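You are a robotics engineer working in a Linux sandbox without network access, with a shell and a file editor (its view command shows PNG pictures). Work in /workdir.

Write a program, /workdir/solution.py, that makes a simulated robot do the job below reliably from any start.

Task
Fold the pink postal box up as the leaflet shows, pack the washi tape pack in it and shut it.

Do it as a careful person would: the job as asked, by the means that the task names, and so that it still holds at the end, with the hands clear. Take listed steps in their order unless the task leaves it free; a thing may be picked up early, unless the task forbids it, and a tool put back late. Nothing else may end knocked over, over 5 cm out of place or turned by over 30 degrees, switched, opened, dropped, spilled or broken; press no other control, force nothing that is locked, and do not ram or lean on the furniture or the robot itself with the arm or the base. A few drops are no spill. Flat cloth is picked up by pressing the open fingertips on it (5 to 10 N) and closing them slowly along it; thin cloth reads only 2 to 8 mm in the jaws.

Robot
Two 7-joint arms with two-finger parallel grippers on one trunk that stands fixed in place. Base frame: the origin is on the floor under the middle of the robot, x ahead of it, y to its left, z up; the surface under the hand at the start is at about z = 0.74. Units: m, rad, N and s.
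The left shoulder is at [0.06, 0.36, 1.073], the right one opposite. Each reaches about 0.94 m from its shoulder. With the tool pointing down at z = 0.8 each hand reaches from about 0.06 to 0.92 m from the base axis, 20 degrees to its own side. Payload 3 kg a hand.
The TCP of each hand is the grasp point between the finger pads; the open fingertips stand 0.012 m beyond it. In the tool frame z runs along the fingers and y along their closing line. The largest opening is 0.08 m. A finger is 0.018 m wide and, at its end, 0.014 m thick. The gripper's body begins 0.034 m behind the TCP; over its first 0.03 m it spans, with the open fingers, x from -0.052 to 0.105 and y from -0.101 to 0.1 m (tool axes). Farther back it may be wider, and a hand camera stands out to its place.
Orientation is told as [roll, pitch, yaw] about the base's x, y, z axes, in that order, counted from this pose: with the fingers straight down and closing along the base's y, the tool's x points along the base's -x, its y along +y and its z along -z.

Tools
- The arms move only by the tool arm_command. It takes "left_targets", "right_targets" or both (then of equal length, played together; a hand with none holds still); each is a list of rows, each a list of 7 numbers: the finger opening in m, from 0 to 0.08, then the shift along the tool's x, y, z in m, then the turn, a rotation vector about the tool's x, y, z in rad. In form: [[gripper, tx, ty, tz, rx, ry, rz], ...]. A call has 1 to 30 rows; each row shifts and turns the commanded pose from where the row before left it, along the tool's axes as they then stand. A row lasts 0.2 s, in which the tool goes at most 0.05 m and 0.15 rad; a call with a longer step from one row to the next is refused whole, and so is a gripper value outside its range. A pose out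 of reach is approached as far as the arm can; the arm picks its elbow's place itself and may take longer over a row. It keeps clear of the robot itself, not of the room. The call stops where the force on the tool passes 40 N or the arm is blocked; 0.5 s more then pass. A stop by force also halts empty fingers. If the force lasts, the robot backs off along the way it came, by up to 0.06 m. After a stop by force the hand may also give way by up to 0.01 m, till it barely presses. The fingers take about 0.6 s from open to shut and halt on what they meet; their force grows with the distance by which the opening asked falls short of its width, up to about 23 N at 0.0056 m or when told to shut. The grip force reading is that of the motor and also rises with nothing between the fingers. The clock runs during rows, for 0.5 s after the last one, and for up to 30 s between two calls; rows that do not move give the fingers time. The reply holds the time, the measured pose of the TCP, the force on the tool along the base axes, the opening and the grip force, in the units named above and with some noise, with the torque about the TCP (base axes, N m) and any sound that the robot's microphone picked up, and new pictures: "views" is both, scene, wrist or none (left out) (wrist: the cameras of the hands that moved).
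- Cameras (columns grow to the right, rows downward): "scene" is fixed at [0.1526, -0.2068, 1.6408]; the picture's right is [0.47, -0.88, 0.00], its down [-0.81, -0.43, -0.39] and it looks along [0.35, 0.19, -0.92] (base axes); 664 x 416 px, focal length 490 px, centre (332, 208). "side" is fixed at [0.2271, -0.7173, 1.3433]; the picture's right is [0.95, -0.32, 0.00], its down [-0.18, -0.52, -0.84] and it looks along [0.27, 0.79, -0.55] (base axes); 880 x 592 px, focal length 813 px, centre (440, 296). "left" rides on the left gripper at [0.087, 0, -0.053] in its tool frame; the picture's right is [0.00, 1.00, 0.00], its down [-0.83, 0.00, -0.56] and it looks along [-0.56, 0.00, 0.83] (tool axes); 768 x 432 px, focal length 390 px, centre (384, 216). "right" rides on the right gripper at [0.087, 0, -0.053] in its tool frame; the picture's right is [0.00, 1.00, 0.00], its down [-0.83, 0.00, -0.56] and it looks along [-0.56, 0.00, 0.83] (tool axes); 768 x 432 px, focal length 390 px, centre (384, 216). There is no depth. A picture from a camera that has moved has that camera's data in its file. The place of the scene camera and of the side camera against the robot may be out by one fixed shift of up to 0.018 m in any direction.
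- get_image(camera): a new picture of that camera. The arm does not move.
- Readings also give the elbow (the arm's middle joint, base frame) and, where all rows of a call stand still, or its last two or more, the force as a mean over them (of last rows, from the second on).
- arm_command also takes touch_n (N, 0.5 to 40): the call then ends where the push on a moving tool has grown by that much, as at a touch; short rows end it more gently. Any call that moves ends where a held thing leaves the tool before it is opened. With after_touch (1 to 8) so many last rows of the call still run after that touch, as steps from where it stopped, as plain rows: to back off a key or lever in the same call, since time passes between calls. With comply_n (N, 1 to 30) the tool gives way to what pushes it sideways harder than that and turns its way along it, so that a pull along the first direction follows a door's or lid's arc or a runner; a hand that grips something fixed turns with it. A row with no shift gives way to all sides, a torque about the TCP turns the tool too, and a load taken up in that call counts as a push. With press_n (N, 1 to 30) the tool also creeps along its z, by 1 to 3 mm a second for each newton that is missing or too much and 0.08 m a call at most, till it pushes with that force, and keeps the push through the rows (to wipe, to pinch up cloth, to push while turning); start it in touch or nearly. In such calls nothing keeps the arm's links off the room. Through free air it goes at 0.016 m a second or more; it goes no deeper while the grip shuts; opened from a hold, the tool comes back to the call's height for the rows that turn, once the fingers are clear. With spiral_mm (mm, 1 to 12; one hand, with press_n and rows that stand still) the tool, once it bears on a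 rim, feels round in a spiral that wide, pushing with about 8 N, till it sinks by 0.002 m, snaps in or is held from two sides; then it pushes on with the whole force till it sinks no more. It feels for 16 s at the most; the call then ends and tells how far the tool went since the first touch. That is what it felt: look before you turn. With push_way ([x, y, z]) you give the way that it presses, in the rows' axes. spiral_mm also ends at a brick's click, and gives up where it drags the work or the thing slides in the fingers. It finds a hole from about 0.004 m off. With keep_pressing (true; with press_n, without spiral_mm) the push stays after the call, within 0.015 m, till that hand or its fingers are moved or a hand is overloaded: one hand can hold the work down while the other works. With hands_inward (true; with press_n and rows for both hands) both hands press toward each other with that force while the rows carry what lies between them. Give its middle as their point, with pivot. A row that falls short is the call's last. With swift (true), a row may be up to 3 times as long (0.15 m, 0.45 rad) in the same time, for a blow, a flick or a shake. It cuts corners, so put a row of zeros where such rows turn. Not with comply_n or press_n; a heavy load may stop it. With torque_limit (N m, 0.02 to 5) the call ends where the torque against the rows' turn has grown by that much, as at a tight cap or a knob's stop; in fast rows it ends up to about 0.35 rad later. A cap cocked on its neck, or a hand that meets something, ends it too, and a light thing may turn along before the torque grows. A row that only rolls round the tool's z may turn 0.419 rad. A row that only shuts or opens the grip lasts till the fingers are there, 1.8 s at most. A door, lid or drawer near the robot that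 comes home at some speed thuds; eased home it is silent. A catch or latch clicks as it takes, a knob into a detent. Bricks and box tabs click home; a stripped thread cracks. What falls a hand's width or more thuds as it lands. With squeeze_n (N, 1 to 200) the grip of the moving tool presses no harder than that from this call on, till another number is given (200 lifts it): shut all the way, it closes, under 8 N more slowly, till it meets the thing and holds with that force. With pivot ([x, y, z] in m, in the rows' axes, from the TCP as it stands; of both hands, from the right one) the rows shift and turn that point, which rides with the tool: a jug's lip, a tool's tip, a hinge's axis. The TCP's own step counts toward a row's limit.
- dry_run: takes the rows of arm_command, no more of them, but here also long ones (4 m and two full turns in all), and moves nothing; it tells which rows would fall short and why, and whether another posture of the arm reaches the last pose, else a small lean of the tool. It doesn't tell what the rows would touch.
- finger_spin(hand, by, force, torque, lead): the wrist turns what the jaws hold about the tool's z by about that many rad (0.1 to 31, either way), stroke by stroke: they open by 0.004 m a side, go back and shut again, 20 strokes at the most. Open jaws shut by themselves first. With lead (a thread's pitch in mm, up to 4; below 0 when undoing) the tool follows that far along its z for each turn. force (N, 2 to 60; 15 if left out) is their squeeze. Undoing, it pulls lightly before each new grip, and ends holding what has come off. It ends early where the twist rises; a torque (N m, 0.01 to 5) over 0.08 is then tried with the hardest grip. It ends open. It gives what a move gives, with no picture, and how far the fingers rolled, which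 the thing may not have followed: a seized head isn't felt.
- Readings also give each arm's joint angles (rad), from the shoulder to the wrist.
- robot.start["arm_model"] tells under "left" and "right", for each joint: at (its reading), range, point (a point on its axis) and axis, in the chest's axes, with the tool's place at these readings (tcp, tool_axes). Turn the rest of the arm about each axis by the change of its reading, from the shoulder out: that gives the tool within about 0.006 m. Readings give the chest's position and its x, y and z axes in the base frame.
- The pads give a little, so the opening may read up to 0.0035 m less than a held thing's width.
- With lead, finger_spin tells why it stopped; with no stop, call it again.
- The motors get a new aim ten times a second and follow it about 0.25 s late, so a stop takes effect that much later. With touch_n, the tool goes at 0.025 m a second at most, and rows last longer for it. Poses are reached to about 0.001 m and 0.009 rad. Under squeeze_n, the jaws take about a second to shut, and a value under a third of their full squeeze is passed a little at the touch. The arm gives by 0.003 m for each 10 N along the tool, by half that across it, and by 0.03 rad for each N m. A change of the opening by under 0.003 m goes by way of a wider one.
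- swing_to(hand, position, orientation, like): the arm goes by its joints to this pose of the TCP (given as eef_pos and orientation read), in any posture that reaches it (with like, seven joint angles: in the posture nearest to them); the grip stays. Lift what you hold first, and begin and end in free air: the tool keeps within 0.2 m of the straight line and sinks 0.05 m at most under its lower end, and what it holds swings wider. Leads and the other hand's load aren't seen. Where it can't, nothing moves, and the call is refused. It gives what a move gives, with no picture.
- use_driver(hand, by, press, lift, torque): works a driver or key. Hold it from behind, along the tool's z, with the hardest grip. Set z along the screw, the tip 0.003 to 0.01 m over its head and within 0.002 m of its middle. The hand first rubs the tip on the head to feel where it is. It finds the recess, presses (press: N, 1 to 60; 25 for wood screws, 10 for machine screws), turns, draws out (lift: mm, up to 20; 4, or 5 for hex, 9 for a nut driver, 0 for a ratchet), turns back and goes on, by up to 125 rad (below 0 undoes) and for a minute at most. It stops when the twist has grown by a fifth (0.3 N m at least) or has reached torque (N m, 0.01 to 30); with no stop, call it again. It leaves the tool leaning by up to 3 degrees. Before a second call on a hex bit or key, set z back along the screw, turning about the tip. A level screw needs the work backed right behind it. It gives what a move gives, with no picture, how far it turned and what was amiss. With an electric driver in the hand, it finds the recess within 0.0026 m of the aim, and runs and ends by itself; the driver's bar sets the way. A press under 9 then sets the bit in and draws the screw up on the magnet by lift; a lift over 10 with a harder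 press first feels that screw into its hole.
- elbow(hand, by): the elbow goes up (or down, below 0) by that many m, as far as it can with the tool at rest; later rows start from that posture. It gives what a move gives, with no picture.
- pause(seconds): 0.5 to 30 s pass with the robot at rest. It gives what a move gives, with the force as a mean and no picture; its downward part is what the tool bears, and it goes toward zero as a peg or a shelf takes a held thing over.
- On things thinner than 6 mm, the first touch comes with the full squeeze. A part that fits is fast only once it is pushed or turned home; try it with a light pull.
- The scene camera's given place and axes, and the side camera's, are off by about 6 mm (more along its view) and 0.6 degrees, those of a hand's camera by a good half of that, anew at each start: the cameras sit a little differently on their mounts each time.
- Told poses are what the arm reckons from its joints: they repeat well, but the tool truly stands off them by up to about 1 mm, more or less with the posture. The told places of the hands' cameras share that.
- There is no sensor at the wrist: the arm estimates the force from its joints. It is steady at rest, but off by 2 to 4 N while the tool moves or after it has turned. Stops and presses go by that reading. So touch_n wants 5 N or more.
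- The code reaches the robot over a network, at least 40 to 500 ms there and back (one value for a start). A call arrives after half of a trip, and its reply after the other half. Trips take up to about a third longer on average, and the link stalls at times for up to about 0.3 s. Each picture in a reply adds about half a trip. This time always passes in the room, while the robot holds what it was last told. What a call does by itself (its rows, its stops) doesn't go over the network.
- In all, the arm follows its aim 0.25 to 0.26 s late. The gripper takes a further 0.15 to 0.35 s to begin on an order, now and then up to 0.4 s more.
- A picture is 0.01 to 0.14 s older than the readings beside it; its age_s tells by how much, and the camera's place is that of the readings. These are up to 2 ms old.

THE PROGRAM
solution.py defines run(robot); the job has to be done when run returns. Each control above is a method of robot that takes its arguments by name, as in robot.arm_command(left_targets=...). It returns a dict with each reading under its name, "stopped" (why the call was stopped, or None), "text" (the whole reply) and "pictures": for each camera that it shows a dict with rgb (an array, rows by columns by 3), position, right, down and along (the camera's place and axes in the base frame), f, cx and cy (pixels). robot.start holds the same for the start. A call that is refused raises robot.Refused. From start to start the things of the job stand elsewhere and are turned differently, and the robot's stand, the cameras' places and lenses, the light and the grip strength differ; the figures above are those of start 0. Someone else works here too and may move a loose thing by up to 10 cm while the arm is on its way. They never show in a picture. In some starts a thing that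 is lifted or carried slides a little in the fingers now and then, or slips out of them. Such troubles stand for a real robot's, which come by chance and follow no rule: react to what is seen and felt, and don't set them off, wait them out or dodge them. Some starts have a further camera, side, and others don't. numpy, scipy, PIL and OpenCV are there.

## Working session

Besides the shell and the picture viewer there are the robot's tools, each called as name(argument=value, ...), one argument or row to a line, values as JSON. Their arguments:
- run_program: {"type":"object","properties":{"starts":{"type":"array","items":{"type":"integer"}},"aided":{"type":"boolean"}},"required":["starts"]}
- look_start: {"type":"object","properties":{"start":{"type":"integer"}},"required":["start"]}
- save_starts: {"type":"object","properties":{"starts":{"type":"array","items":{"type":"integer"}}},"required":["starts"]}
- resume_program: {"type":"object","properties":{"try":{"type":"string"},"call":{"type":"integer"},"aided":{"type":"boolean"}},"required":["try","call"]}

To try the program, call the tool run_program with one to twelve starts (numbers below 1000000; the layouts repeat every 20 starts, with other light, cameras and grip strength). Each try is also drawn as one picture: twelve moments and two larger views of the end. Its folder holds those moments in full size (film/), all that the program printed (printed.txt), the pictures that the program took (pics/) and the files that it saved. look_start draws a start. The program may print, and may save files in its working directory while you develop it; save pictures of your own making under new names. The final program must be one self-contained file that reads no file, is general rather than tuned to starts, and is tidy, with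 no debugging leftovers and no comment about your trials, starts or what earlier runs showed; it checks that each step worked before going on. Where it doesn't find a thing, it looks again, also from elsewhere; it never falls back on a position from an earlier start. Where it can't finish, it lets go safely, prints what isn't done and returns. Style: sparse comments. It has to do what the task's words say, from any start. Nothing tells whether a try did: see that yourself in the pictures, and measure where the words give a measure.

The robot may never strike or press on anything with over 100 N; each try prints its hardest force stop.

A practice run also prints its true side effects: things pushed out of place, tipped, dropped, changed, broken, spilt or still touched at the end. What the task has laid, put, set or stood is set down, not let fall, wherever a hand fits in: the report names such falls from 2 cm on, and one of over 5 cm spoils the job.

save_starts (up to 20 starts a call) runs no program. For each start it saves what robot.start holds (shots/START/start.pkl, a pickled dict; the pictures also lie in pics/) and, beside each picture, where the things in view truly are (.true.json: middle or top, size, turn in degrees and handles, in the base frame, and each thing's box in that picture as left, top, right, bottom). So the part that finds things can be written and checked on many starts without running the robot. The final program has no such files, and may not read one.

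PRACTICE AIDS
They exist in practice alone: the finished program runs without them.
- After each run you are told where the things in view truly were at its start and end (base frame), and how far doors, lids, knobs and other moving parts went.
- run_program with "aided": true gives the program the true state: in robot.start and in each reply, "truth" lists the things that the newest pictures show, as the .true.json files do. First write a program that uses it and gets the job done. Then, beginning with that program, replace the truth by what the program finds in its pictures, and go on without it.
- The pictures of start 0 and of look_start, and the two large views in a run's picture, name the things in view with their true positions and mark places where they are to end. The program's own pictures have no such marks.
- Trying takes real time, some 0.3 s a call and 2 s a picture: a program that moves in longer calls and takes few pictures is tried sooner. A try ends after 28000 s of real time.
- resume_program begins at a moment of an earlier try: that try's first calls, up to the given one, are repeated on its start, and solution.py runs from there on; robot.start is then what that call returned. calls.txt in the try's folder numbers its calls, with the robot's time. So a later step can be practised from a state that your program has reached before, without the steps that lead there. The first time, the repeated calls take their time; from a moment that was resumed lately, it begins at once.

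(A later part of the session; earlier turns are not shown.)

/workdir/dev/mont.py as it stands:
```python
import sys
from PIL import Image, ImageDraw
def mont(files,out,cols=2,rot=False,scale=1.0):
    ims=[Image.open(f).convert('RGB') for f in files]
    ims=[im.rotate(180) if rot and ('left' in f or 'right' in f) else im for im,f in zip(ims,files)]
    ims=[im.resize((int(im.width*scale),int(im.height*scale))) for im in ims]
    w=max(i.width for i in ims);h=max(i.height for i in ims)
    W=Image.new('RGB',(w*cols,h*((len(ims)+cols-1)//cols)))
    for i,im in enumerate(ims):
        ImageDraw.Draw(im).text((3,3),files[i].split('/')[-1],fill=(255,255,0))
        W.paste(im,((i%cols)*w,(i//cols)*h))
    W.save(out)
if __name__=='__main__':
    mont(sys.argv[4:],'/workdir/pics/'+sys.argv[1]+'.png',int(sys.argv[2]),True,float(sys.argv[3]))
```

View /workdir/pics/m.png

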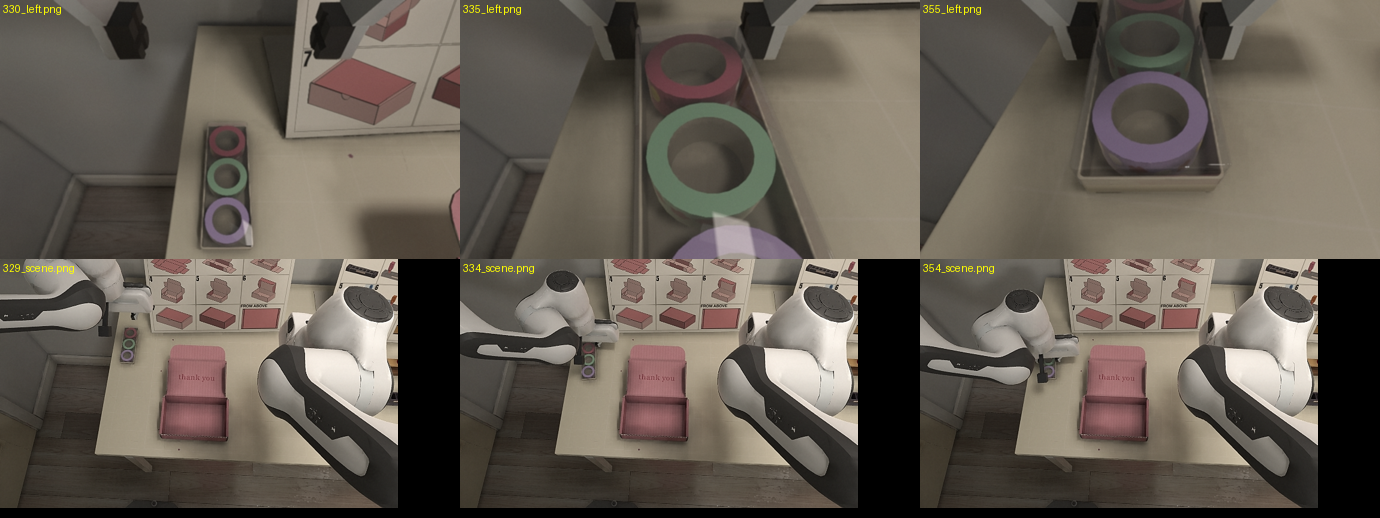

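run_program(
  starts=[121,122,123,124,125,126,127,128,129,130],
)

```text
start 121: the program ran to its end; ended at 737 s after 352 calls; force stops 0; side effects: none; picture: runs/126_start121/film.png
truly, at the start (base frame, m): pink postal box middle [0.486, -0.123, 0.741], turned -97.0 degrees; washi tape pack middle [0.45, 0.088, 0.751], turned 9.0 degrees; pink postal box inside top [0.49, -0.123, 0.742], turned -97.0 degrees; pink postal box right inner wall middle [0.466, -0.289, 0.741], turned to 0.0 degrees (shut 90.0, open 0.0); letter peg middle [0.58, -0.55, 0.767], turned -90.0 degrees; pink postal box right back ear middle [0.548, -0.243, 0.741], turned to 0.0 degrees (shut 90.0, open 0.0); letter peg middle [0.525, -0.55, 0.767], turned -90.0 degrees; pink postal box right wall top middle [0.469, -0.263, 0.741], turned to 0.0 degrees (shut 90.0, open 0.0); pink postal box right lid wing middle [0.629, -0.241, 0.741], turned to 0.0 degrees (shut 90.0, open 0.0); letter rack middle [0.525, -0.55, 0.75], turned -90.0 degrees; pink postal box right outer wall middle [0.472, -0.237, 0.741], turned to -0.0 degrees (shut 90.0, open 0.0); pink postal box right front ear middle [0.397, -0.225, 0.741], turned to -0.0 degrees (shut 90.0, open 0.0); pink postal box left inner wall middle [0.506, 0.043, 0.741], turned to -0.0 degrees (shut 90.0, open 0.0); pink postal box back wall middle [0.563, -0.132, 0.741], turned to -0.0 degrees (shut 90.0, open 0.0); pink postal box lid middle [0.639, -0.141, 0.741], turned to -0.0 degrees (shut 90.0, open 0.0); pink postal box left wall top middle [0.503, 0.017, 0.741], turned to -0.0 degrees (shut 90.0, open 0.0)
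truly, at the end (base frame, m): pink postal box middle [0.431, -0.077, 0.741], turned -78.0 degrees; washi tape pack middle [0.432, -0.076, 0.752], turned -78.0 degrees; pink postal box inside top [0.435, -0.076, 0.742], turned -78.0 degrees; pink postal box left wall top middle [0.412, 0.01, 0.789], turned to 87.5 degrees (shut 90.0, open 0.0); pink postal box right wall top middle [0.45, -0.163, 0.789], turned to 89.1 degrees (shut 90.0, open 0.0); pink postal box left outer wall middle [0.412, 0.012, 0.765], turned to 89.4 degrees (shut 90.0, open 0.0); pink postal box right back ear middle [0.479, -0.157, 0.763], turned to 89.5 degrees (shut 90.0, open 0.0); pink postal box right outer wall middle [0.451, -0.165, 0.765], turned to 89.5 degrees (shut 90.0, open 0.0); pink postal box left back ear middle [0.441, 0.016, 0.763], turned to 89.5 degrees (shut 90.0, open 0.0); pink postal box right inner wall middle [0.45, -0.161, 0.766], turned to 91.0 degrees (shut 90.0, open 0.0); pink postal box left inner wall middle [0.413, 0.007, 0.766], turned to 91.6 degrees (shut 90.0, open 0.0); pink postal box left lid wing middle [0.412, 0.002, 0.77], turned to 95.0 degrees (shut 90.0, open 0.0); pink postal box right lid wing middle [0.447, -0.156, 0.77], turned to 94.9 degrees (shut 90.0, open 0.0); pink postal box left front ear middle [0.382, 0.003, 0.764], turned to 89.5 degrees (shut 90.0, open 0.0); pink postal box right front ear middle [0.42, -0.17, 0.764], turned to 89.5 degrees (shut 90.0, open 0.0); pink postal box lid middle [0.431, -0.077, 0.788], turned to 90.0 degrees (shut 90.0, open 0.0)
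truly, parts that move: pink postal box right inner wall turns from 90 (shut) to 0 (open) degrees: 0 at the start, 0 to 105.6 on the way, 91 at the end; pink postal box right back ear turns from 90 (shut) to 0 (open) degrees: 0 at the start, -36.2 to 150.5 on the way, 89.5 at the end; pink postal box right wall top turns from 90 (shut) to 0 (open) degrees: 0 at the start, 0 to 93.2 on the way, 89.1 at the end; pink postal box right lid wing turns from 90 (shut) to 0 (open) degrees: 0 at the start, -0.5 to 162.1 on the way, 94.9 at the end; pink postal box right outer wall turns from 90 (shut) to 0 (open) degrees: -0 at the start, -0 to 90.5 on the way, 89.5 at the end; pink postal box right front ear turns from 90 (shut) to 0 (open) degrees: -0 at the start, -19.4 to 151.3 on the way, 89.5 at the end; pink postal box left inner wall turns from 90 (shut) to 0 (open) degrees: -0 at the start, -0 to 108.3 on the way, 91.6 at the end; pink postal box back wall turns from 90 (shut) to 0 (open) degrees: -0 at the start, -0 to 154.6 on the way, 91.4 at the end
The box is folded, packed and shut.

start 122: the program ran to its end; ended at 674 s after 400 calls; force stops 0; side effects: none; picture: runs/126_start122/film.png
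truly, at the start (base frame, m): pink postal box middle [0.377, -0.158, 0.741], turned -78.0 degrees; washi tape pack middle [0.524, 0.111, 0.75], turned 158.0 degrees; pink postal box inside top [0.381, -0.157, 0.742], turned -78.0 degrees; pink postal box right inner wall middle [0.412, -0.322, 0.741], turned to 0.0 degrees (shut 90.0, open 0.0); pink postal box right wall top middle [0.407, -0.297, 0.741], turned to 0.0 degrees (shut 90.0, open 0.0); pink postal box right back ear middle [0.475, -0.252, 0.741], turned to 0.0 degrees (shut 90.0, open 0.0); pink postal box right outer wall middle [0.401, -0.271, 0.741], turned to 0.0 degrees (shut 90.0, open 0.0); letter peg middle [0.48, -0.5, 0.767], turned -90.0 degrees; pink postal box right lid wing middle [0.551, -0.224, 0.741], turned to 0.0 degrees (shut 90.0, open 0.0); letter peg middle [0.425, -0.5, 0.767], turned -90.0 degrees; pink postal box right front ear middle [0.326, -0.283, 0.741], turned to -0.0 degrees (shut 90.0, open 0.0); letter peg middle [0.37, -0.5, 0.767], turned -90.0 degrees; leaflet middle [0.734, -0.115, 0.873], turned -90.0 degrees; letter rack middle [0.425, -0.5, 0.75], turned -90.0 degrees; pink postal box back wall middle [0.453, -0.142, 0.741], turned to -0.0 degrees (shut 90.0, open 0.0); pink postal box left lid wing middle [0.51, -0.028, 0.741], turned to 0.0 degrees (shut 90.0, open 0.0)
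truly, at the end (base frame, m): pink postal box middle [0.352, -0.042, 0.741], turned -76.0 degrees; washi tape pack middle [0.353, -0.042, 0.752], turned 105.0 degrees; pink postal box inside top [0.356, -0.041, 0.742], turned -76.0 degrees; pink postal box left wall top middle [0.331, 0.044, 0.789], turned to 86.6 degrees (shut 90.0, open 0.0); pink postal box right wall top middle [0.373, -0.128, 0.789], turned to 88.9 degrees (shut 90.0, open 0.0); pink postal box left back ear middle [0.36, 0.051, 0.763], turned to 89.5 degrees (shut 90.0, open 0.0); pink postal box right back ear middle [0.402, -0.121, 0.763], turned to 89.5 degrees (shut 90.0, open 0.0); pink postal box right outer wall middle [0.374, -0.131, 0.765], turned to 89.5 degrees (shut 90.0, open 0.0); pink postal box left outer wall middle [0.33, 0.046, 0.765], turned to 89.4 degrees (shut 90.0, open 0.0); pink postal box left inner wall middle [0.331, 0.041, 0.766], turned to 92.6 degrees (shut 90.0, open 0.0); pink postal box left lid wing middle [0.33, 0.036, 0.771], turned to 95.2 degrees (shut 90.0, open 0.0); pink postal box right inner wall middle [0.373, -0.126, 0.766], turned to 91.3 degrees (shut 90.0, open 0.0); pink postal box right lid wing middle [0.369, -0.121, 0.771], turned to 95.4 degrees (shut 90.0, open 0.0); pink postal box right front ear middle [0.344, -0.136, 0.764], turned to 89.5 degrees (shut 90.0, open 0.0); pink postal box left front ear middle [0.301, 0.036, 0.764], turned to 89.5 degrees (shut 90.0, open 0.0); pink postal box back wall middle [0.403, -0.03, 0.765], turned to 91.6 degrees (shut 90.0, open 0.0)
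truly, parts that move: pink postal box right inner wall turns from 90 (shut) to 0 (open) degrees: 0 at the start, 0 to 105.8 on the way, 91.3 at the end; pink postal box right wall top turns from 90 (shut) to 0 (open) degrees: 0 at the start, 0 to 93.5 on the way, 88.9 at the end; pink postal box right back ear turns from 90 (shut) to 0 (open) degrees: 0 at the start, -35.3 to 150.4 on the way, 89.5 at the end; pink postal box right outer wall turns from 90 (shut) to 0 (open) degrees: 0 at the start, 0 to 90.5 on the way, 89.5 at the end; pink postal box right lid wing turns from 90 (shut) to 0 (open) degrees: 0 at the start, -1.6 to 163.7 on the way, 95.4 at the end; pink postal box right front ear turns from 90 (shut) to 0 (open) degrees: -0 at the start, -19.3 to 151.3 on the way, 89.5 at the end; pink postal box back wall turns from 90 (shut) to 0 (open) degrees: -0 at the start, -0 to 154.1 on the way, 91.6 at the end; pink postal box left lid wing turns from 90 (shut) to 0 (open) degrees: 0 at the start, -0.1 to 163.5 on the way, 95.2 at the end
packing the washi tape: the pack isn't held by its middle
packing the washi tape: not done yet
The box is folded, packed and shut.

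start 123: the program ran to its end; ended at 978 s after 464 calls; force stops 1, the hardest at 40 N; side effects: none; picture: runs/126_start123/film.png
truly, at the start (base frame, m): pink postal box middle [0.494, -0.013, 0.741], turned 102.0 degrees; washi tape pack middle [0.733, 0.067, 0.75], turned -172.0 degrees; pink postal box inside top [0.49, -0.014, 0.742], turned 102.0 degrees; pink postal box left inner wall middle [0.529, -0.176, 0.741], turned to 0.0 degrees (shut 90.0, open 0.0); pink postal box left wall top middle [0.523, -0.151, 0.741], turned to 0.0 degrees (shut 90.0, open 0.0); pink postal box left back ear middle [0.443, -0.138, 0.741], turned to 0.0 degrees (shut 90.0, open 0.0); pink postal box left outer wall middle [0.518, -0.125, 0.741], turned to -0.0 degrees (shut 90.0, open 0.0); pink postal box left front ear middle [0.591, -0.106, 0.741], turned to -0.0 degrees (shut 90.0, open 0.0); pink postal box left lid wing middle [0.362, -0.144, 0.741], turned to 0.0 degrees (shut 90.0, open 0.0); pink postal box right inner wall middle [0.459, 0.15, 0.741], turned to -0.0 degrees (shut 90.0, open 0.0); pink postal box right wall top middle [0.464, 0.125, 0.741], turned to -0.0 degrees (shut 90.0, open 0.0); pink postal box right front ear middle [0.545, 0.112, 0.741], turned to -0.0 degrees (shut 90.0, open 0.0); pink postal box right outer wall middle [0.47, 0.099, 0.741], turned to -0.0 degrees (shut 90.0, open 0.0); pink postal box back wall middle [0.418, -0.029, 0.741], turned to -0.0 degrees (shut 90.0, open 0.0); pink postal box lid middle [0.343, -0.045, 0.741], turned to -0.0 degrees (shut 90.0, open 0.0); pink postal box right back ear middle [0.396, 0.08, 0.741], turned to 0.0 degrees (shut 90.0, open 0.0)
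truly, at the end (base frame, m): pink postal box middle [0.428, -0.078, 0.741], turned -74.0 degrees; washi tape pack middle [0.429, -0.077, 0.752], turned 106.0 degrees; pink postal box inside top [0.431, -0.077, 0.742], turned -74.0 degrees; pink postal box right wall top middle [0.452, -0.164, 0.789], turned to 89.8 degrees (shut 90.0, open 0.0); pink postal box left wall top middle [0.404, 0.007, 0.789], turned to 86.4 degrees (shut 90.0, open 0.0); pink postal box right outer wall middle [0.452, -0.166, 0.765], turned to 89.5 degrees (shut 90.0, open 0.0); pink postal box left outer wall middle [0.403, 0.01, 0.765], turned to 89.4 degrees (shut 90.0, open 0.0); pink postal box right back ear middle [0.48, -0.155, 0.763], turned to 89.5 degrees (shut 90.0, open 0.0); pink postal box left back ear middle [0.432, 0.015, 0.763], turned to 89.5 degrees (shut 90.0, open 0.0); pink postal box right inner wall middle [0.451, -0.161, 0.765], turned to 90.4 degrees (shut 90.0, open 0.0); pink postal box right lid wing middle [0.447, -0.156, 0.771], turned to 97.3 degrees (shut 90.0, open 0.0); pink postal box left inner wall middle [0.404, 0.005, 0.766], turned to 92.7 degrees (shut 90.0, open 0.0); pink postal box left lid wing middle [0.403, -0.001, 0.771], turned to 94.6 degrees (shut 90.0, open 0.0); pink postal box right front ear middle [0.422, -0.172, 0.764], turned to 89.5 degrees (shut 90.0, open 0.0); pink postal box left front ear middle [0.374, -0.001, 0.764], turned to 89.5 degrees (shut 90.0, open 0.0); pink postal box lid middle [0.427, -0.078, 0.789], turned to 88.7 degrees (shut 90.0, open 0.0)
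truly, parts that move: pink postal box left inner wall turns from 90 (shut) to 0 (open) degrees: 0 at the start, 0 to 118 on the way, 92.7 at the end; pink postal box left wall top turns from 90 (shut) to 0 (open) degrees: 0 at the start, -0.1 to 88.4 on the way, 86.4 at the end; pink postal box left back ear turns from 90 (shut) to 0 (open) degrees: 0 at the start, -31.2 to 147.9 on the way, 89.5 at the end; pink postal box left outer wall turns from 90 (shut) to 0 (open) degrees: -0 at the start, -1.2 to 90.6 on the way, 89.4 at the end; pink postal box left front ear turns from 90 (shut) to 0 (open) degrees: -0 at the start, -18.5 to 151.6 on the way, 89.5 at the end; pink postal box left lid wing turns from 90 (shut) to 0 (open) degrees: 0 at the start, 0 to 161.6 on the way, 94.6 at the end; pink postal box right inner wall turns from 90 (shut) to 0 (open) degrees: -0 at the start, -0.1 to 101.8 on the way, 90.4 at the end; pink postal box right wall top turns from 90 (shut) to 0 (open) degrees: -0 at the start, -0.1 to 94.2 on the way, 89.8 at the end
sliding the blank: stopped in row 4 (left hand): the force on the tool passed its limit at 40 N (the readings are from after the stop); the commanded pose is now the measured one
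The box is folded, packed and shut.

start 124: the program ran to its end; ended at 697 s after 371 calls; force stops 0; side effects: none; picture: runs/126_start124/film.png
truly, at the start (base frame, m): pink postal box middle [0.369, -0.101, 0.741], turned -89.0 degrees; washi tape pack middle [0.583, 0.094, 0.75], turned 95.0 degrees; pink postal box inside top [0.373, -0.101, 0.742], turned -89.0 degrees; pink postal box right lid wing middle [0.527, -0.198, 0.741], turned to 0.0 degrees (shut 90.0, open 0.0); pink postal box right back ear middle [0.447, -0.211, 0.741], turned to 0.0 degrees (shut 90.0, open 0.0); pink postal box left lid wing middle [0.523, 0.002, 0.741], turned to 0.0 degrees (shut 90.0, open 0.0); pink postal box left back ear middle [0.442, 0.012, 0.741], turned to 0.0 degrees (shut 90.0, open 0.0); pink postal box lid middle [0.523, -0.098, 0.741], turned to -0.0 degrees (shut 90.0, open 0.0); pink postal box tuck flap middle [0.596, -0.096, 0.741], turned to -0.0 degrees (shut 90.0, open 0.0); pink postal box right wall top middle [0.372, -0.242, 0.741], turned to 0.0 degrees (shut 90.0, open 0.0); pink postal box right inner wall middle [0.373, -0.268, 0.741], turned to 0.0 degrees (shut 90.0, open 0.0); pink postal box right outer wall middle [0.372, -0.216, 0.741], turned to 0.0 degrees (shut 90.0, open 0.0); pink postal box back wall middle [0.447, -0.099, 0.741], turned to -0.0 degrees (shut 90.0, open 0.0); pink postal box left inner wall middle [0.365, 0.066, 0.741], turned to 0.0 degrees (shut 90.0, open 0.0); leaflet middle [0.784, -0.115, 0.873], turned -90.0 degrees; pink postal box left wall top middle [0.366, 0.04, 0.741], turned to 0.0 degrees (shut 90.0, open 0.0)
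truly, at the end (base frame, m): pink postal box middle [0.393, -0.041, 0.741], turned -75.0 degrees; washi tape pack middle [0.393, -0.043, 0.752], turned 107.0 degrees; pink postal box inside top [0.397, -0.04, 0.742], turned -75.0 degrees; pink postal box left wall top middle [0.37, 0.045, 0.789], turned to 86.1 degrees (shut 90.0, open 0.0); pink postal box right wall top middle [0.417, -0.126, 0.789], turned to 88.9 degrees (shut 90.0, open 0.0); pink postal box left back ear middle [0.399, 0.053, 0.763], turned to 89.5 degrees (shut 90.0, open 0.0); pink postal box left outer wall middle [0.369, 0.047, 0.765], turned to 89.4 degrees (shut 90.0, open 0.0); pink postal box right outer wall middle [0.418, -0.128, 0.765], turned to 89.5 degrees (shut 90.0, open 0.0); pink postal box right back ear middle [0.446, -0.118, 0.763], turned to 89.5 degrees (shut 90.0, open 0.0); pink postal box left inner wall middle [0.371, 0.042, 0.766], turned to 93.0 degrees (shut 90.0, open 0.0); pink postal box left lid wing middle [0.37, 0.037, 0.771], turned to 95.7 degrees (shut 90.0, open 0.0); pink postal box right inner wall middle [0.416, -0.124, 0.766], turned to 91.3 degrees (shut 90.0, open 0.0); pink postal box right lid wing middle [0.413, -0.119, 0.771], turned to 96.7 degrees (shut 90.0, open 0.0); pink postal box right front ear middle [0.387, -0.134, 0.764], turned to 89.5 degrees (shut 90.0, open 0.0); pink postal box left front ear middle [0.34, 0.037, 0.764], turned to 89.5 degrees (shut 90.0, open 0.0); pink postal box lid middle [0.393, -0.041, 0.789], turned to 88.9 degrees (shut 90.0, open 0.0)
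truly, parts that move: pink postal box right lid wing turns from 90 (shut) to 0 (open) degrees: 0 at the start, -0.9 to 165.3 on the way, 96.7 at the end; pink postal box right back ear turns from 90 (shut) to 0 (open) degrees: 0 at the start, -36.1 to 147.8 on the way, 89.5 at the end; pink postal box left lid wing turns from 90 (shut) to 0 (open) degrees: 0 at the start, 0 to 163.6 on the way, 95.7 at the end; pink postal box left back ear turns from 90 (shut) to 0 (open) degrees: 0 at the start, -37.7 to 149.2 on the way, 89.5 at the end; pink postal box lid turns from 90 (shut) to 0 (open) degrees: -0 at the start, -111.6 to 88.9 on the way, 88.9 at the end; pink postal box tuck flap turns from 90 (shut) to 0 (open) degrees: -0 at the start, -0 to 139.2 on the way, 90.7 at the end; pink postal box right wall top turns from 90 (shut) to 0 (open) degrees: 0 at the start, 0 to 93.7 on the way, 88.9 at the end; pink postal box right inner wall turns from 90 (shut) to 0 (open) degrees: 0 at the start, 0 to 109.8 on the way, 91.3 at the end
The box is folded, packed and shut.

start 125: the program ran to its end; ended at 864 s after 415 calls; force stops 1, the hardest at 40 N; side effects: none; picture: runs/126_start125/film.png
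truly, at the start (base frame, m): pink postal box middle [0.348, -0.098, 0.741], turned -78.0 degrees; washi tape pack middle [0.541, 0.052, 0.751], turned -25.0 degrees; pink postal box inside top [0.352, -0.097, 0.742], turned -78.0 degrees; letter peg middle [0.48, -0.55, 0.767], turned -90.0 degrees; letter peg middle [0.425, -0.55, 0.767], turned -90.0 degrees; leaflet middle [0.734, -0.155, 0.873], turned -88.0 degrees; pink postal box right inner wall middle [0.384, -0.261, 0.741], turned to -0.0 degrees (shut 90.0, open 0.0); letter rack middle [0.425, -0.55, 0.75], turned -90.0 degrees; letter peg middle [0.37, -0.55, 0.767], turned -90.0 degrees; pink postal box right wall top middle [0.378, -0.236, 0.741], turned to -0.0 degrees (shut 90.0, open 0.0); pink postal box right back ear middle [0.446, -0.19, 0.741], turned to -0.0 degrees (shut 90.0, open 0.0); pink postal box tuck flap middle [0.57, -0.049, 0.741], turned to -0.0 degrees (shut 90.0, open 0.0); pink postal box right outer wall middle [0.373, -0.21, 0.741], turned to -0.0 degrees (shut 90.0, open 0.0); pink postal box right lid wing middle [0.522, -0.162, 0.741], turned to 0.0 degrees (shut 90.0, open 0.0); pink postal box left lid wing middle [0.479, 0.033, 0.741], turned to -0.0 degrees (shut 90.0, open 0.0); pink postal box right front ear middle [0.298, -0.223, 0.741], turned to -0.0 degrees (shut 90.0, open 0.0)
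truly, at the end (base frame, m): pink postal box middle [0.357, -0.076, 0.741], turned -75.0 degrees; washi tape pack middle [0.358, -0.077, 0.752], turned -74.0 degrees; pink postal box inside top [0.361, -0.075, 0.742], turned -75.0 degrees; pink postal box left wall top middle [0.334, 0.009, 0.789], turned to 86.4 degrees (shut 90.0, open 0.0); pink postal box left back ear middle [0.363, 0.017, 0.763], turned to 89.5 degrees (shut 90.0, open 0.0); pink postal box right wall top middle [0.381, -0.162, 0.789], turned to 89.8 degrees (shut 90.0, open 0.0); pink postal box left outer wall middle [0.333, 0.011, 0.765], turned to 89.4 degrees (shut 90.0, open 0.0); pink postal box left inner wall middle [0.335, 0.006, 0.766], turned to 92.7 degrees (shut 90.0, open 0.0); pink postal box left lid wing middle [0.334, 0.001, 0.771], turned to 96.4 degrees (shut 90.0, open 0.0); pink postal box right outer wall middle [0.381, -0.164, 0.765], turned to 89.5 degrees (shut 90.0, open 0.0); pink postal box right back ear middle [0.41, -0.154, 0.763], turned to 89.5 degrees (shut 90.0, open 0.0); pink postal box right inner wall middle [0.38, -0.16, 0.765], turned to 90.4 degrees (shut 90.0, open 0.0); pink postal box right lid wing middle [0.377, -0.156, 0.771], turned to 92.9 degrees (shut 90.0, open 0.0); pink postal box right front ear middle [0.351, -0.17, 0.764], turned to 89.5 degrees (shut 90.0, open 0.0); pink postal box left front ear middle [0.304, 0.001, 0.764], turned to 89.5 degrees (shut 90.0, open 0.0); pink postal box lid middle [0.357, -0.076, 0.788], turned to 89.1 degrees (shut 90.0, open 0.0)
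truly, parts that move: pink postal box right inner wall turns from 90 (shut) to 0 (open) degrees: -0 at the start, -0 to 104.1 on the way, 90.4 at the end; pink postal box right wall top turns from 90 (shut) to 0 (open) degrees: -0 at the start, -0 to 93.6 on the way, 89.8 at the end; pink postal box right back ear turns from 90 (shut) to 0 (open) degrees: -0 at the start, -35.9 to 148.2 on the way, 89.5 at the end; pink postal box tuck flap turns from 90 (shut) to 0 (open) degrees: -0 at the start, -0 to 136.3 on the way, 90.4 at the end; pink postal box right outer wall turns from 90 (shut) to 0 (open) degrees: -0 at the start, -0.5 to 90.5 on the way, 89.5 at the end; pink postal box right lid wing turns from 90 (shut) to 0 (open) degrees: 0 at the start, -0.9 to 162.9 on the way, 92.9 at the end; pink postal box left lid wing turns from 90 (shut) to 0 (open) degrees: -0 at the start, -0 to 164.3 on the way, 96.4 at the end; pink postal box right front ear turns from 90 (shut) to 0 (open) degrees: -0 at the start, -20.6 to 153 on the way, 89.5 at the end
The box is folded, packed and shut.

start 126: the program ran to its end; ended at 649 s after 381 calls; force stops 0; side effects: none; picture: runs/126_start126/film.png
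truly, at the start (base frame, m): pink postal box middle [0.345, -0.104, 0.741], turned -89.0 degrees; washi tape pack middle [0.536, 0.048, 0.751], turned -167.0 degrees; pink postal box inside top [0.349, -0.103, 0.742], turned -89.0 degrees; pink postal box right lid wing middle [0.503, -0.2, 0.741], turned to 0.0 degrees (shut 90.0, open 0.0); pink postal box right back ear middle [0.424, -0.213, 0.741], turned to 0.0 degrees (shut 90.0, open 0.0); pink postal box right inner wall middle [0.349, -0.271, 0.741], turned to 0.0 degrees (shut 90.0, open 0.0); pink postal box right wall top middle [0.348, -0.245, 0.741], turned to 0.0 degrees (shut 90.0, open 0.0); pink postal box right outer wall middle [0.348, -0.219, 0.741], turned to -0.0 degrees (shut 90.0, open 0.0); pink postal box left lid wing middle [0.498, 0.0, 0.741], turned to -0.0 degrees (shut 90.0, open 0.0); leaflet middle [0.735, -0.12, 0.873], turned -88.0 degrees; pink postal box lid middle [0.499, -0.1, 0.741], turned to 0.0 degrees (shut 90.0, open 0.0); pink postal box back wall middle [0.422, -0.102, 0.741], turned to -0.0 degrees (shut 90.0, open 0.0); pink postal box tuck flap middle [0.572, -0.098, 0.741], turned to 0.0 degrees (shut 90.0, open 0.0); letter peg middle [0.48, -0.55, 0.767], turned -90.0 degrees; pink postal box left back ear middle [0.418, 0.01, 0.741], turned to 0.0 degrees (shut 90.0, open 0.0); pink postal box right front ear middle [0.272, -0.217, 0.741], turned to -0.0 degrees (shut 90.0, open 0.0)
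truly, at the end (base frame, m): pink postal box middle [0.352, -0.076, 0.741], turned -75.0 degrees; washi tape pack middle [0.351, -0.075, 0.752], turned 105.0 degrees; pink postal box inside top [0.356, -0.074, 0.742], turned -75.0 degrees; pink postal box left wall top middle [0.329, 0.01, 0.789], turned to 85.9 degrees (shut 90.0, open 0.0); pink postal box left back ear middle [0.358, 0.018, 0.763], turned to 89.5 degrees (shut 90.0, open 0.0); pink postal box right wall top middle [0.375, -0.161, 0.789], turned to 90.4 degrees (shut 90.0, open 0.0); pink postal box left outer wall middle [0.329, 0.013, 0.765], turned to 89.4 degrees (shut 90.0, open 0.0); pink postal box left inner wall middle [0.33, 0.008, 0.766], turned to 93.2 degrees (shut 90.0, open 0.0); pink postal box left lid wing middle [0.329, 0.002, 0.771], turned to 94.8 degrees (shut 90.0, open 0.0); pink postal box right outer wall middle [0.375, -0.163, 0.765], turned to 89.5 degrees (shut 90.0, open 0.0); pink postal box right back ear middle [0.403, -0.154, 0.763], turned to 89.5 degrees (shut 90.0, open 0.0); pink postal box right inner wall middle [0.374, -0.159, 0.765], turned to 89.6 degrees (shut 90.0, open 0.0); pink postal box right lid wing middle [0.37, -0.154, 0.771], turned to 95.5 degrees (shut 90.0, open 0.0); pink postal box left front ear middle [0.299, 0.002, 0.764], turned to 89.5 degrees (shut 90.0, open 0.0); pink postal box right front ear middle [0.345, -0.169, 0.764], turned to 89.5 degrees (shut 90.0, open 0.0); pink postal box back wall middle [0.403, -0.062, 0.765], turned to 91.6 degrees (shut 90.0, open 0.0)
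truly, parts that move: pink postal box right lid wing turns from 90 (shut) to 0 (open) degrees: 0 at the start, -1.6 to 163.5 on the way, 95.5 at the end; pink postal box right back ear turns from 90 (shut) to 0 (open) degrees: 0 at the start, -35.5 to 151.8 on the way, 89.5 at the end; pink postal box right inner wall turns from 90 (shut) to 0 (open) degrees: 0 at the start, 0 to 106.7 on the way, 89.6 at the end; pink postal box right wall top turns from 90 (shut) to 0 (open) degrees: 0 at the start, 0 to 93.7 on the way, 90.4 at the end; pink postal box right outer wall turns from 90 (shut) to 0 (open) degrees: -0 at the start, -0 to 90.5 on the way, 89.5 at the end; pink postal box left lid wing turns from 90 (shut) to 0 (open) degrees: -0 at the start, -0.1 to 162.8 on the way, 94.8 at the end; pink postal box lid turns from 90 (shut) to 0 (open) degrees: 0 at the start, -112.5 to 89.4 on the way, 89.4 at the end; pink postal box back wall turns from 90 (shut) to 0 (open) degrees: -0 at the start, -0 to 154.7 on the way, 91.6 at the end
The box is folded, packed and shut.

start 127: the program ran to its end; ended at 802 s after 442 calls; force stops 2, the hardest at 40 N; side effects: none; picture: runs/126_start127/film.png
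truly, at the start (base frame, m): pink postal box middle [0.362, 0.055, 0.741], turned -87.0 degrees; washi tape pack middle [0.508, 0.138, 0.752], turned -86.0 degrees; pink postal box inside top [0.365, 0.055, 0.742], turned -87.0 degrees; leaflet middle [0.734, -0.065, 0.873], turned -90.0 degrees; pink postal box right lid wing middle [0.523, -0.036, 0.741], turned to 0.0 degrees (shut 90.0, open 0.0); pink postal box right back ear middle [0.443, -0.052, 0.741], turned to 0.0 degrees (shut 90.0, open 0.0); pink postal box right inner wall middle [0.37, -0.112, 0.741], turned to -0.0 degrees (shut 90.0, open 0.0); pink postal box right wall top middle [0.369, -0.086, 0.741], turned to -0.0 degrees (shut 90.0, open 0.0); pink postal box right outer wall middle [0.368, -0.06, 0.741], turned to -0.0 degrees (shut 90.0, open 0.0); pink postal box lid middle [0.515, 0.063, 0.741], turned to 0.0 degrees (shut 90.0, open 0.0); pink postal box tuck flap middle [0.588, 0.067, 0.741], turned to 0.0 degrees (shut 90.0, open 0.0); pink postal box back wall middle [0.439, 0.059, 0.741], turned to -0.0 degrees (shut 90.0, open 0.0); pink postal box left lid wing middle [0.512, 0.163, 0.741], turned to -0.0 degrees (shut 90.0, open 0.0); pink postal box left back ear middle [0.431, 0.171, 0.741], turned to 0.0 degrees (shut 90.0, open 0.0); pink postal box right front ear middle [0.292, -0.06, 0.741], turned to -0.0 degrees (shut 90.0, open 0.0); pink postal box left inner wall middle [0.353, 0.222, 0.741], turned to -0.0 degrees (shut 90.0, open 0.0)
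truly, at the end (base frame, m): pink postal box middle [0.352, -0.039, 0.741], turned -76.0 degrees; washi tape pack middle [0.351, -0.041, 0.752], turned -76.0 degrees; pink postal box inside top [0.356, -0.038, 0.742], turned -76.0 degrees; pink postal box left wall top middle [0.33, 0.047, 0.789], turned to 86.3 degrees (shut 90.0, open 0.0); pink postal box right wall top middle [0.373, -0.125, 0.789], turned to 89.0 degrees (shut 90.0, open 0.0); pink postal box left back ear middle [0.359, 0.054, 0.763], turned to 89.5 degrees (shut 90.0, open 0.0); pink postal box left outer wall middle [0.33, 0.049, 0.765], turned to 89.4 degrees (shut 90.0, open 0.0); pink postal box left inner wall middle [0.331, 0.044, 0.766], turned to 92.8 degrees (shut 90.0, open 0.0); pink postal box right outer wall middle [0.374, -0.127, 0.765], turned to 89.5 degrees (shut 90.0, open 0.0); pink postal box left lid wing middle [0.33, 0.039, 0.771], turned to 94.7 degrees (shut 90.0, open 0.0); pink postal box right back ear middle [0.402, -0.118, 0.763], turned to 89.5 degrees (shut 90.0, open 0.0); pink postal box right inner wall middle [0.373, -0.123, 0.766], turned to 91.2 degrees (shut 90.0, open 0.0); pink postal box right lid wing middle [0.369, -0.118, 0.771], turned to 96.0 degrees (shut 90.0, open 0.0); pink postal box right front ear middle [0.343, -0.132, 0.764], turned to 89.5 degrees (shut 90.0, open 0.0); pink postal box left front ear middle [0.3, 0.04, 0.764], turned to 89.5 degrees (shut 90.0, open 0.0); pink postal box back wall middle [0.403, -0.026, 0.765], turned to 91.6 degrees (shut 90.0, open 0.0)
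truly, parts that move: pink postal box right lid wing turns from 90 (shut) to 0 (open) degrees: 0 at the start, -0.5 to 164.4 on the way, 96 at the end; pink postal box right back ear turns from 90 (shut) to 0 (open) degrees: 0 at the start, -32.1 to 147.9 on the way, 89.5 at the end; pink postal box right inner wall turns from 90 (shut) to 0 (open) degrees: -0 at the start, -0 to 105.7 on the way, 91.2 at the end; pink postal box right wall top turns from 90 (shut) to 0 (open) degrees: -0 at the start, -0 to 91.7 on the way, 89 at the end; pink postal box right outer wall turns from 90 (shut) to 0 (open) degrees: -0 at the start, -0 to 90.5 on the way, 89.5 at the end; pink postal box lid turns from 90 (shut) to 0 (open) degrees: 0 at the start, -110.7 to 89.4 on the way, 89.4 at the end; pink postal box tuck flap turns from 90 (shut) to 0 (open) degrees: 0 at the start, 0 to 134.1 on the way, 90.1 at the end; pink postal box back wall turns from 90 (shut) to 0 (open) degrees: -0 at the start, -0 to 153.5 on the way, 91.6 at the end
folding the front wall: the left hand has lost its grip
folding the front wall: not done yet
The box is folded, packed and shut.

start 128: the program ran to its end; ended at 751 s after 397 calls; force stops 1, the hardest at 40 N; side effects: none; picture: runs/126_start128/film.png
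truly, at the start (base frame, m): pink postal box middle [0.379, -0.09, 0.741], turned -134.0 degrees; washi tape pack middle [0.532, 0.106, 0.75], turned 148.0 degrees; pink postal box inside top [0.382, -0.092, 0.742], turned -134.0 degrees; pink postal box right lid wing middle [0.423, -0.27, 0.741], turned to 0.0 degrees (shut 90.0, open 0.0); pink postal box tuck flap middle [0.543, -0.247, 0.741], turned to -0.0 degrees (shut 90.0, open 0.0); pink postal box lid middle [0.491, -0.196, 0.741], turned to -0.0 degrees (shut 90.0, open 0.0); letter peg middle [0.48, -0.5, 0.767], turned -90.0 degrees; pink postal box right back ear middle [0.357, -0.223, 0.741], turned to 0.0 degrees (shut 90.0, open 0.0); letter peg middle [0.425, -0.5, 0.767], turned -90.0 degrees; pink postal box back wall middle [0.435, -0.143, 0.741], turned to -0.0 degrees (shut 90.0, open 0.0); pink postal box left inner wall middle [0.495, 0.031, 0.741], turned to 0.0 degrees (shut 90.0, open 0.0); letter rack middle [0.425, -0.5, 0.75], turned -90.0 degrees; letter peg middle [0.37, -0.5, 0.767], turned -90.0 degrees; pink postal box left lid wing middle [0.561, -0.125, 0.741], turned to 0.0 degrees (shut 90.0, open 0.0); pink postal box left wall top middle [0.477, 0.012, 0.741], turned to 0.0 degrees (shut 90.0, open 0.0); pink postal box left outer wall middle [0.459, -0.007, 0.741], turned to -0.0 degrees (shut 90.0, open 0.0)
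truly, at the end (base frame, m): pink postal box middle [0.355, -0.042, 0.741], turned -75.0 degrees; washi tape pack middle [0.357, -0.041, 0.752], turned 105.0 degrees; pink postal box inside top [0.359, -0.041, 0.742], turned -75.0 degrees; pink postal box right wall top middle [0.378, -0.127, 0.789], turned to 88.9 degrees (shut 90.0, open 0.0); pink postal box left wall top middle [0.332, 0.044, 0.789], turned to 86.9 degrees (shut 90.0, open 0.0); pink postal box left back ear middle [0.361, 0.052, 0.763], turned to 89.5 degrees (shut 90.0, open 0.0); pink postal box right outer wall middle [0.379, -0.13, 0.765], turned to 89.5 degrees (shut 90.0, open 0.0); pink postal box left outer wall middle [0.331, 0.046, 0.765], turned to 89.4 degrees (shut 90.0, open 0.0); pink postal box right back ear middle [0.407, -0.119, 0.763], turned to 89.5 degrees (shut 90.0, open 0.0); pink postal box right inner wall middle [0.378, -0.125, 0.766], turned to 91.4 degrees (shut 90.0, open 0.0); pink postal box left inner wall middle [0.333, 0.041, 0.766], turned to 92.3 degrees (shut 90.0, open 0.0); pink postal box left lid wing middle [0.332, 0.036, 0.771], turned to 94.7 degrees (shut 90.0, open 0.0); pink postal box right lid wing middle [0.374, -0.121, 0.771], turned to 94.4 degrees (shut 90.0, open 0.0); pink postal box right front ear middle [0.348, -0.135, 0.764], turned to 89.5 degrees (shut 90.0, open 0.0); pink postal box left front ear middle [0.302, 0.036, 0.764], turned to 89.5 degrees (shut 90.0, open 0.0); pink postal box back wall middle [0.406, -0.028, 0.765], turned to 91.6 degrees (shut 90.0, open 0.0)
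truly, parts that move: pink postal box right lid wing turns from 90 (shut) to 0 (open) degrees: 0 at the start, -1.7 to 162 on the way, 94.4 at the end; pink postal box tuck flap turns from 90 (shut) to 0 (open) degrees: -0 at the start, -0 to 141.2 on the way, 90.5 at the end; pink postal box lid turns from 90 (shut) to 0 (open) degrees: -0 at the start, -111.5 to 89 on the way, 89 at the end; pink postal box right back ear turns from 90 (shut) to 0 (open) degrees: 0 at the start, -33.4 to 150.2 on the way, 89.5 at the end; pink postal box back wall turns from 90 (shut) to 0 (open) degrees: -0 at the start, -0.1 to 153.8 on the way, 91.6 at the end; pink postal box left inner wall turns from 90 (shut) to 0 (open) degrees: 0 at the start, 0 to 112.8 on the way, 92.3 at the end; pink postal box left lid wing turns from 90 (shut) to 0 (open) degrees: 0 at the start, 0 to 161.7 on the way, 94.7 at the end; pink postal box left wall top turns from 90 (shut) to 0 (open) degrees: 0 at the start, 0 to 88.9 on the way, 86.9 at the end
The box is folded, packed and shut.

start 129: the program ran to its end; ended at 688 s after 394 calls; force stops 0; side effects: none; picture: runs/126_start129/film.png
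truly, at the start (base frame, m): pink postal box middle [0.339, -0.023, 0.741], turned -88.0 degrees; washi tape pack middle [0.55, 0.141, 0.75], turned 139.0 degrees; pink postal box inside top [0.343, -0.023, 0.742], turned -88.0 degrees; leaflet middle [0.734, -0.065, 0.873], turned -90.0 degrees; pink postal box right lid wing middle [0.498, -0.118, 0.741], turned to 0.0 degrees (shut 90.0, open 0.0); letter peg middle [0.48, -0.45, 0.767], turned -90.0 degrees; pink postal box right back ear middle [0.418, -0.132, 0.741], turned to 0.0 degrees (shut 90.0, open 0.0); letter peg middle [0.425, -0.45, 0.767], turned -90.0 degrees; pink postal box left lid wing middle [0.492, 0.082, 0.741], turned to 0.0 degrees (shut 90.0, open 0.0); pink postal box tuck flap middle [0.566, -0.016, 0.741], turned to -0.0 degrees (shut 90.0, open 0.0); letter rack middle [0.425, -0.45, 0.75], turned -90.0 degrees; pink postal box right inner wall middle [0.344, -0.19, 0.741], turned to 0.0 degrees (shut 90.0, open 0.0); pink postal box lid middle [0.493, -0.018, 0.741], turned to -0.0 degrees (shut 90.0, open 0.0); pink postal box right wall top middle [0.344, -0.164, 0.741], turned to 0.0 degrees (shut 90.0, open 0.0); pink postal box left back ear middle [0.411, 0.091, 0.741], turned to 0.0 degrees (shut 90.0, open 0.0); pink postal box right outer wall middle [0.343, -0.138, 0.741], turned to 0.0 degrees (shut 90.0, open 0.0)
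truly, at the end (base frame, m): pink postal box middle [0.361, -0.04, 0.741], turned -75.0 degrees; washi tape pack middle [0.361, -0.04, 0.752], turned 104.0 degrees; pink postal box inside top [0.364, -0.039, 0.742], turned -75.0 degrees; pink postal box left wall top middle [0.338, 0.046, 0.789], turned to 85.8 degrees (shut 90.0, open 0.0); pink postal box right wall top middle [0.383, -0.125, 0.789], turned to 88.6 degrees (shut 90.0, open 0.0); pink postal box left back ear middle [0.367, 0.054, 0.763], turned to 89.5 degrees (shut 90.0, open 0.0); pink postal box left outer wall middle [0.337, 0.048, 0.765], turned to 89.4 degrees (shut 90.0, open 0.0); pink postal box left inner wall middle [0.339, 0.043, 0.766], turned to 93.3 degrees (shut 90.0, open 0.0); pink postal box left lid wing middle [0.338, 0.038, 0.77], turned to 95.1 degrees (shut 90.0, open 0.0); pink postal box right outer wall middle [0.384, -0.128, 0.765], turned to 89.5 degrees (shut 90.0, open 0.0); pink postal box right back ear middle [0.412, -0.118, 0.763], turned to 89.5 degrees (shut 90.0, open 0.0); pink postal box right inner wall middle [0.383, -0.123, 0.766], turned to 91.8 degrees (shut 90.0, open 0.0); pink postal box right lid wing middle [0.38, -0.118, 0.77], turned to 95.7 degrees (shut 90.0, open 0.0); pink postal box right front ear middle [0.354, -0.133, 0.764], turned to 89.5 degrees (shut 90.0, open 0.0); pink postal box left front ear middle [0.308, 0.038, 0.764], turned to 89.5 degrees (shut 90.0, open 0.0); pink postal box back wall middle [0.412, -0.026, 0.765], turned to 91.0 degrees (shut 90.0, open 0.0)
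truly, parts that move: pink postal box right lid wing turns from 90 (shut) to 0 (open) degrees: 0 at the start, -0.6 to 163.7 on the way, 95.7 at the end; pink postal box right back ear turns from 90 (shut) to 0 (open) degrees: 0 at the start, -31.1 to 149.6 on the way, 89.5 at the end; pink postal box left lid wing turns from 90 (shut) to 0 (open) degrees: 0 at the start, -0.2 to 163.7 on the way, 95.1 at the end; pink postal box tuck flap turns from 90 (shut) to 0 (open) degrees: -0 at the start, -0 to 135.1 on the way, 89.4 at the end; pink postal box right inner wall turns from 90 (shut) to 0 (open) degrees: 0 at the start, 0 to 107.4 on the way, 91.8 at the end; pink postal box lid turns from 90 (shut) to 0 (open) degrees: -0 at the start, -110.7 to 90.1 on the way, 90.1 at the end; pink postal box right wall top turns from 90 (shut) to 0 (open) degrees: 0 at the start, 0 to 93.6 on the way, 88.6 at the end; pink postal box left back ear turns from 90 (shut) to 0 (open) degrees: 0 at the start, -31 to 149.7 on the way, 89.5 at the end
packing the washi tape: a fingertip has landed on something
packing the washi tape: not done yet
The box is folded, packed and shut.

start 130: the program ran to its end; ended at 800 s after 389 calls; force stops 0; side effects: none; picture: runs/126_start130/film.png
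truly, at the start (base frame, m): pink postal box middle [0.424, -0.123, 0.741], turned -102.0 degrees; washi tape pack middle [0.556, 0.122, 0.75], turned -12.0 degrees; pink postal box inside top [0.428, -0.124, 0.742], turned -102.0 degrees; pink postal box right inner wall middle [0.388, -0.286, 0.741], turned to 0.0 degrees (shut 90.0, open 0.0); pink postal box right wall top middle [0.394, -0.261, 0.741], turned to 0.0 degrees (shut 90.0, open 0.0); pink postal box right back ear middle [0.474, -0.248, 0.741], turned to 0.0 degrees (shut 90.0, open 0.0); pink postal box right outer wall middle [0.399, -0.235, 0.741], turned to 0.0 degrees (shut 90.0, open 0.0); pink postal box right lid wing middle [0.555, -0.254, 0.741], turned to 0.0 degrees (shut 90.0, open 0.0); pink postal box right front ear middle [0.326, -0.216, 0.741], turned to -0.0 degrees (shut 90.0, open 0.0); letter peg middle [0.47, -0.5, 0.767], turned -90.0 degrees; letter peg middle [0.525, -0.5, 0.767], turned -90.0 degrees; pink postal box back wall middle [0.5, -0.139, 0.741], turned to -0.0 degrees (shut 90.0, open 0.0); letter rack middle [0.525, -0.5, 0.75], turned -90.0 degrees; letter peg middle [0.58, -0.5, 0.767], turned -90.0 degrees; pink postal box lid middle [0.574, -0.156, 0.741], turned to -0.0 degrees (shut 90.0, open 0.0); pink postal box front wall middle [0.349, -0.106, 0.741], turned to 0.0 degrees (shut 90.0, open 0.0)
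truly, at the end (base frame, m): pink postal box middle [0.432, -0.041, 0.741], turned -75.0 degrees; washi tape pack middle [0.433, -0.041, 0.752], turned -75.0 degrees; pink postal box inside top [0.436, -0.04, 0.742], turned -75.0 degrees; pink postal box right wall top middle [0.455, -0.127, 0.789], turned to 88.6 degrees (shut 90.0, open 0.0); pink postal box left wall top middle [0.409, 0.045, 0.789], turned to 86.5 degrees (shut 90.0, open 0.0); pink postal box right outer wall middle [0.455, -0.129, 0.765], turned to 89.5 degrees (shut 90.0, open 0.0); pink postal box right back ear middle [0.484, -0.119, 0.763], turned to 89.5 degrees (shut 90.0, open 0.0); pink postal box left outer wall middle [0.408, 0.047, 0.765], turned to 89.4 degrees (shut 90.0, open 0.0); pink postal box right inner wall middle [0.454, -0.124, 0.766], turned to 91.6 degrees (shut 90.0, open 0.0); pink postal box left back ear middle [0.438, 0.052, 0.763], turned to 89.5 degrees (shut 90.0, open 0.0); pink postal box right lid wing middle [0.451, -0.119, 0.77], turned to 97.4 degrees (shut 90.0, open 0.0); pink postal box left inner wall middle [0.409, 0.042, 0.766], turned to 92.6 degrees (shut 90.0, open 0.0); pink postal box left lid wing middle [0.409, 0.037, 0.77], turned to 95.3 degrees (shut 90.0, open 0.0); pink postal box right front ear middle [0.425, -0.134, 0.764], turned to 89.5 degrees (shut 90.0, open 0.0); pink postal box left front ear middle [0.379, 0.037, 0.764], turned to 89.5 degrees (shut 90.0, open 0.0); pink postal box lid middle [0.432, -0.041, 0.788], turned to 89.9 degrees (shut 90.0, open 0.0)
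truly, parts that move: pink postal box right inner wall turns from 90 (shut) to 0 (open) degrees: 0 at the start, 0 to 100.7 on the way, 91.6 at the end; pink postal box right wall top turns from 90 (shut) to 0 (open) degrees: 0 at the start, 0 to 91.8 on the way, 88.6 at the end; pink postal box right back ear turns from 90 (shut) to 0 (open) degrees: 0 at the start, -35.9 to 150.4 on the way, 89.5 at the end; pink postal box right outer wall turns from 90 (shut) to 0 (open) degrees: 0 at the start, 0 to 90.5 on the way, 89.5 at the end; pink postal box right lid wing turns from 90 (shut) to 0 (open) degrees: 0 at the start, -0.8 to 166.3 on the way, 97.4 at the end; pink postal box right front ear turns from 90 (shut) to 0 (open) degrees: -0 at the start, -21.2 to 150.7 on the way, 89.5 at the end; pink postal box back wall turns from 90 (shut) to 0 (open) degrees: -0 at the start, -0 to 154.4 on the way, 91.3 at the end; pink postal box lid turns from 90 (shut) to 0 (open) degrees: -0 at the start, -111.9 to 89.9 on the way, 89.9 at the end
moving the pack aside: the left hand has missed its grip
moving the pack aside: not done yet
The box is folded, packed and shut.
```

```bash
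cd /workdir && cmp solution.py dev/final_v3.py && python dev/mont.py m 4 0.55 runs/126_*/film/11_*.png
```

```text
(no output)
```

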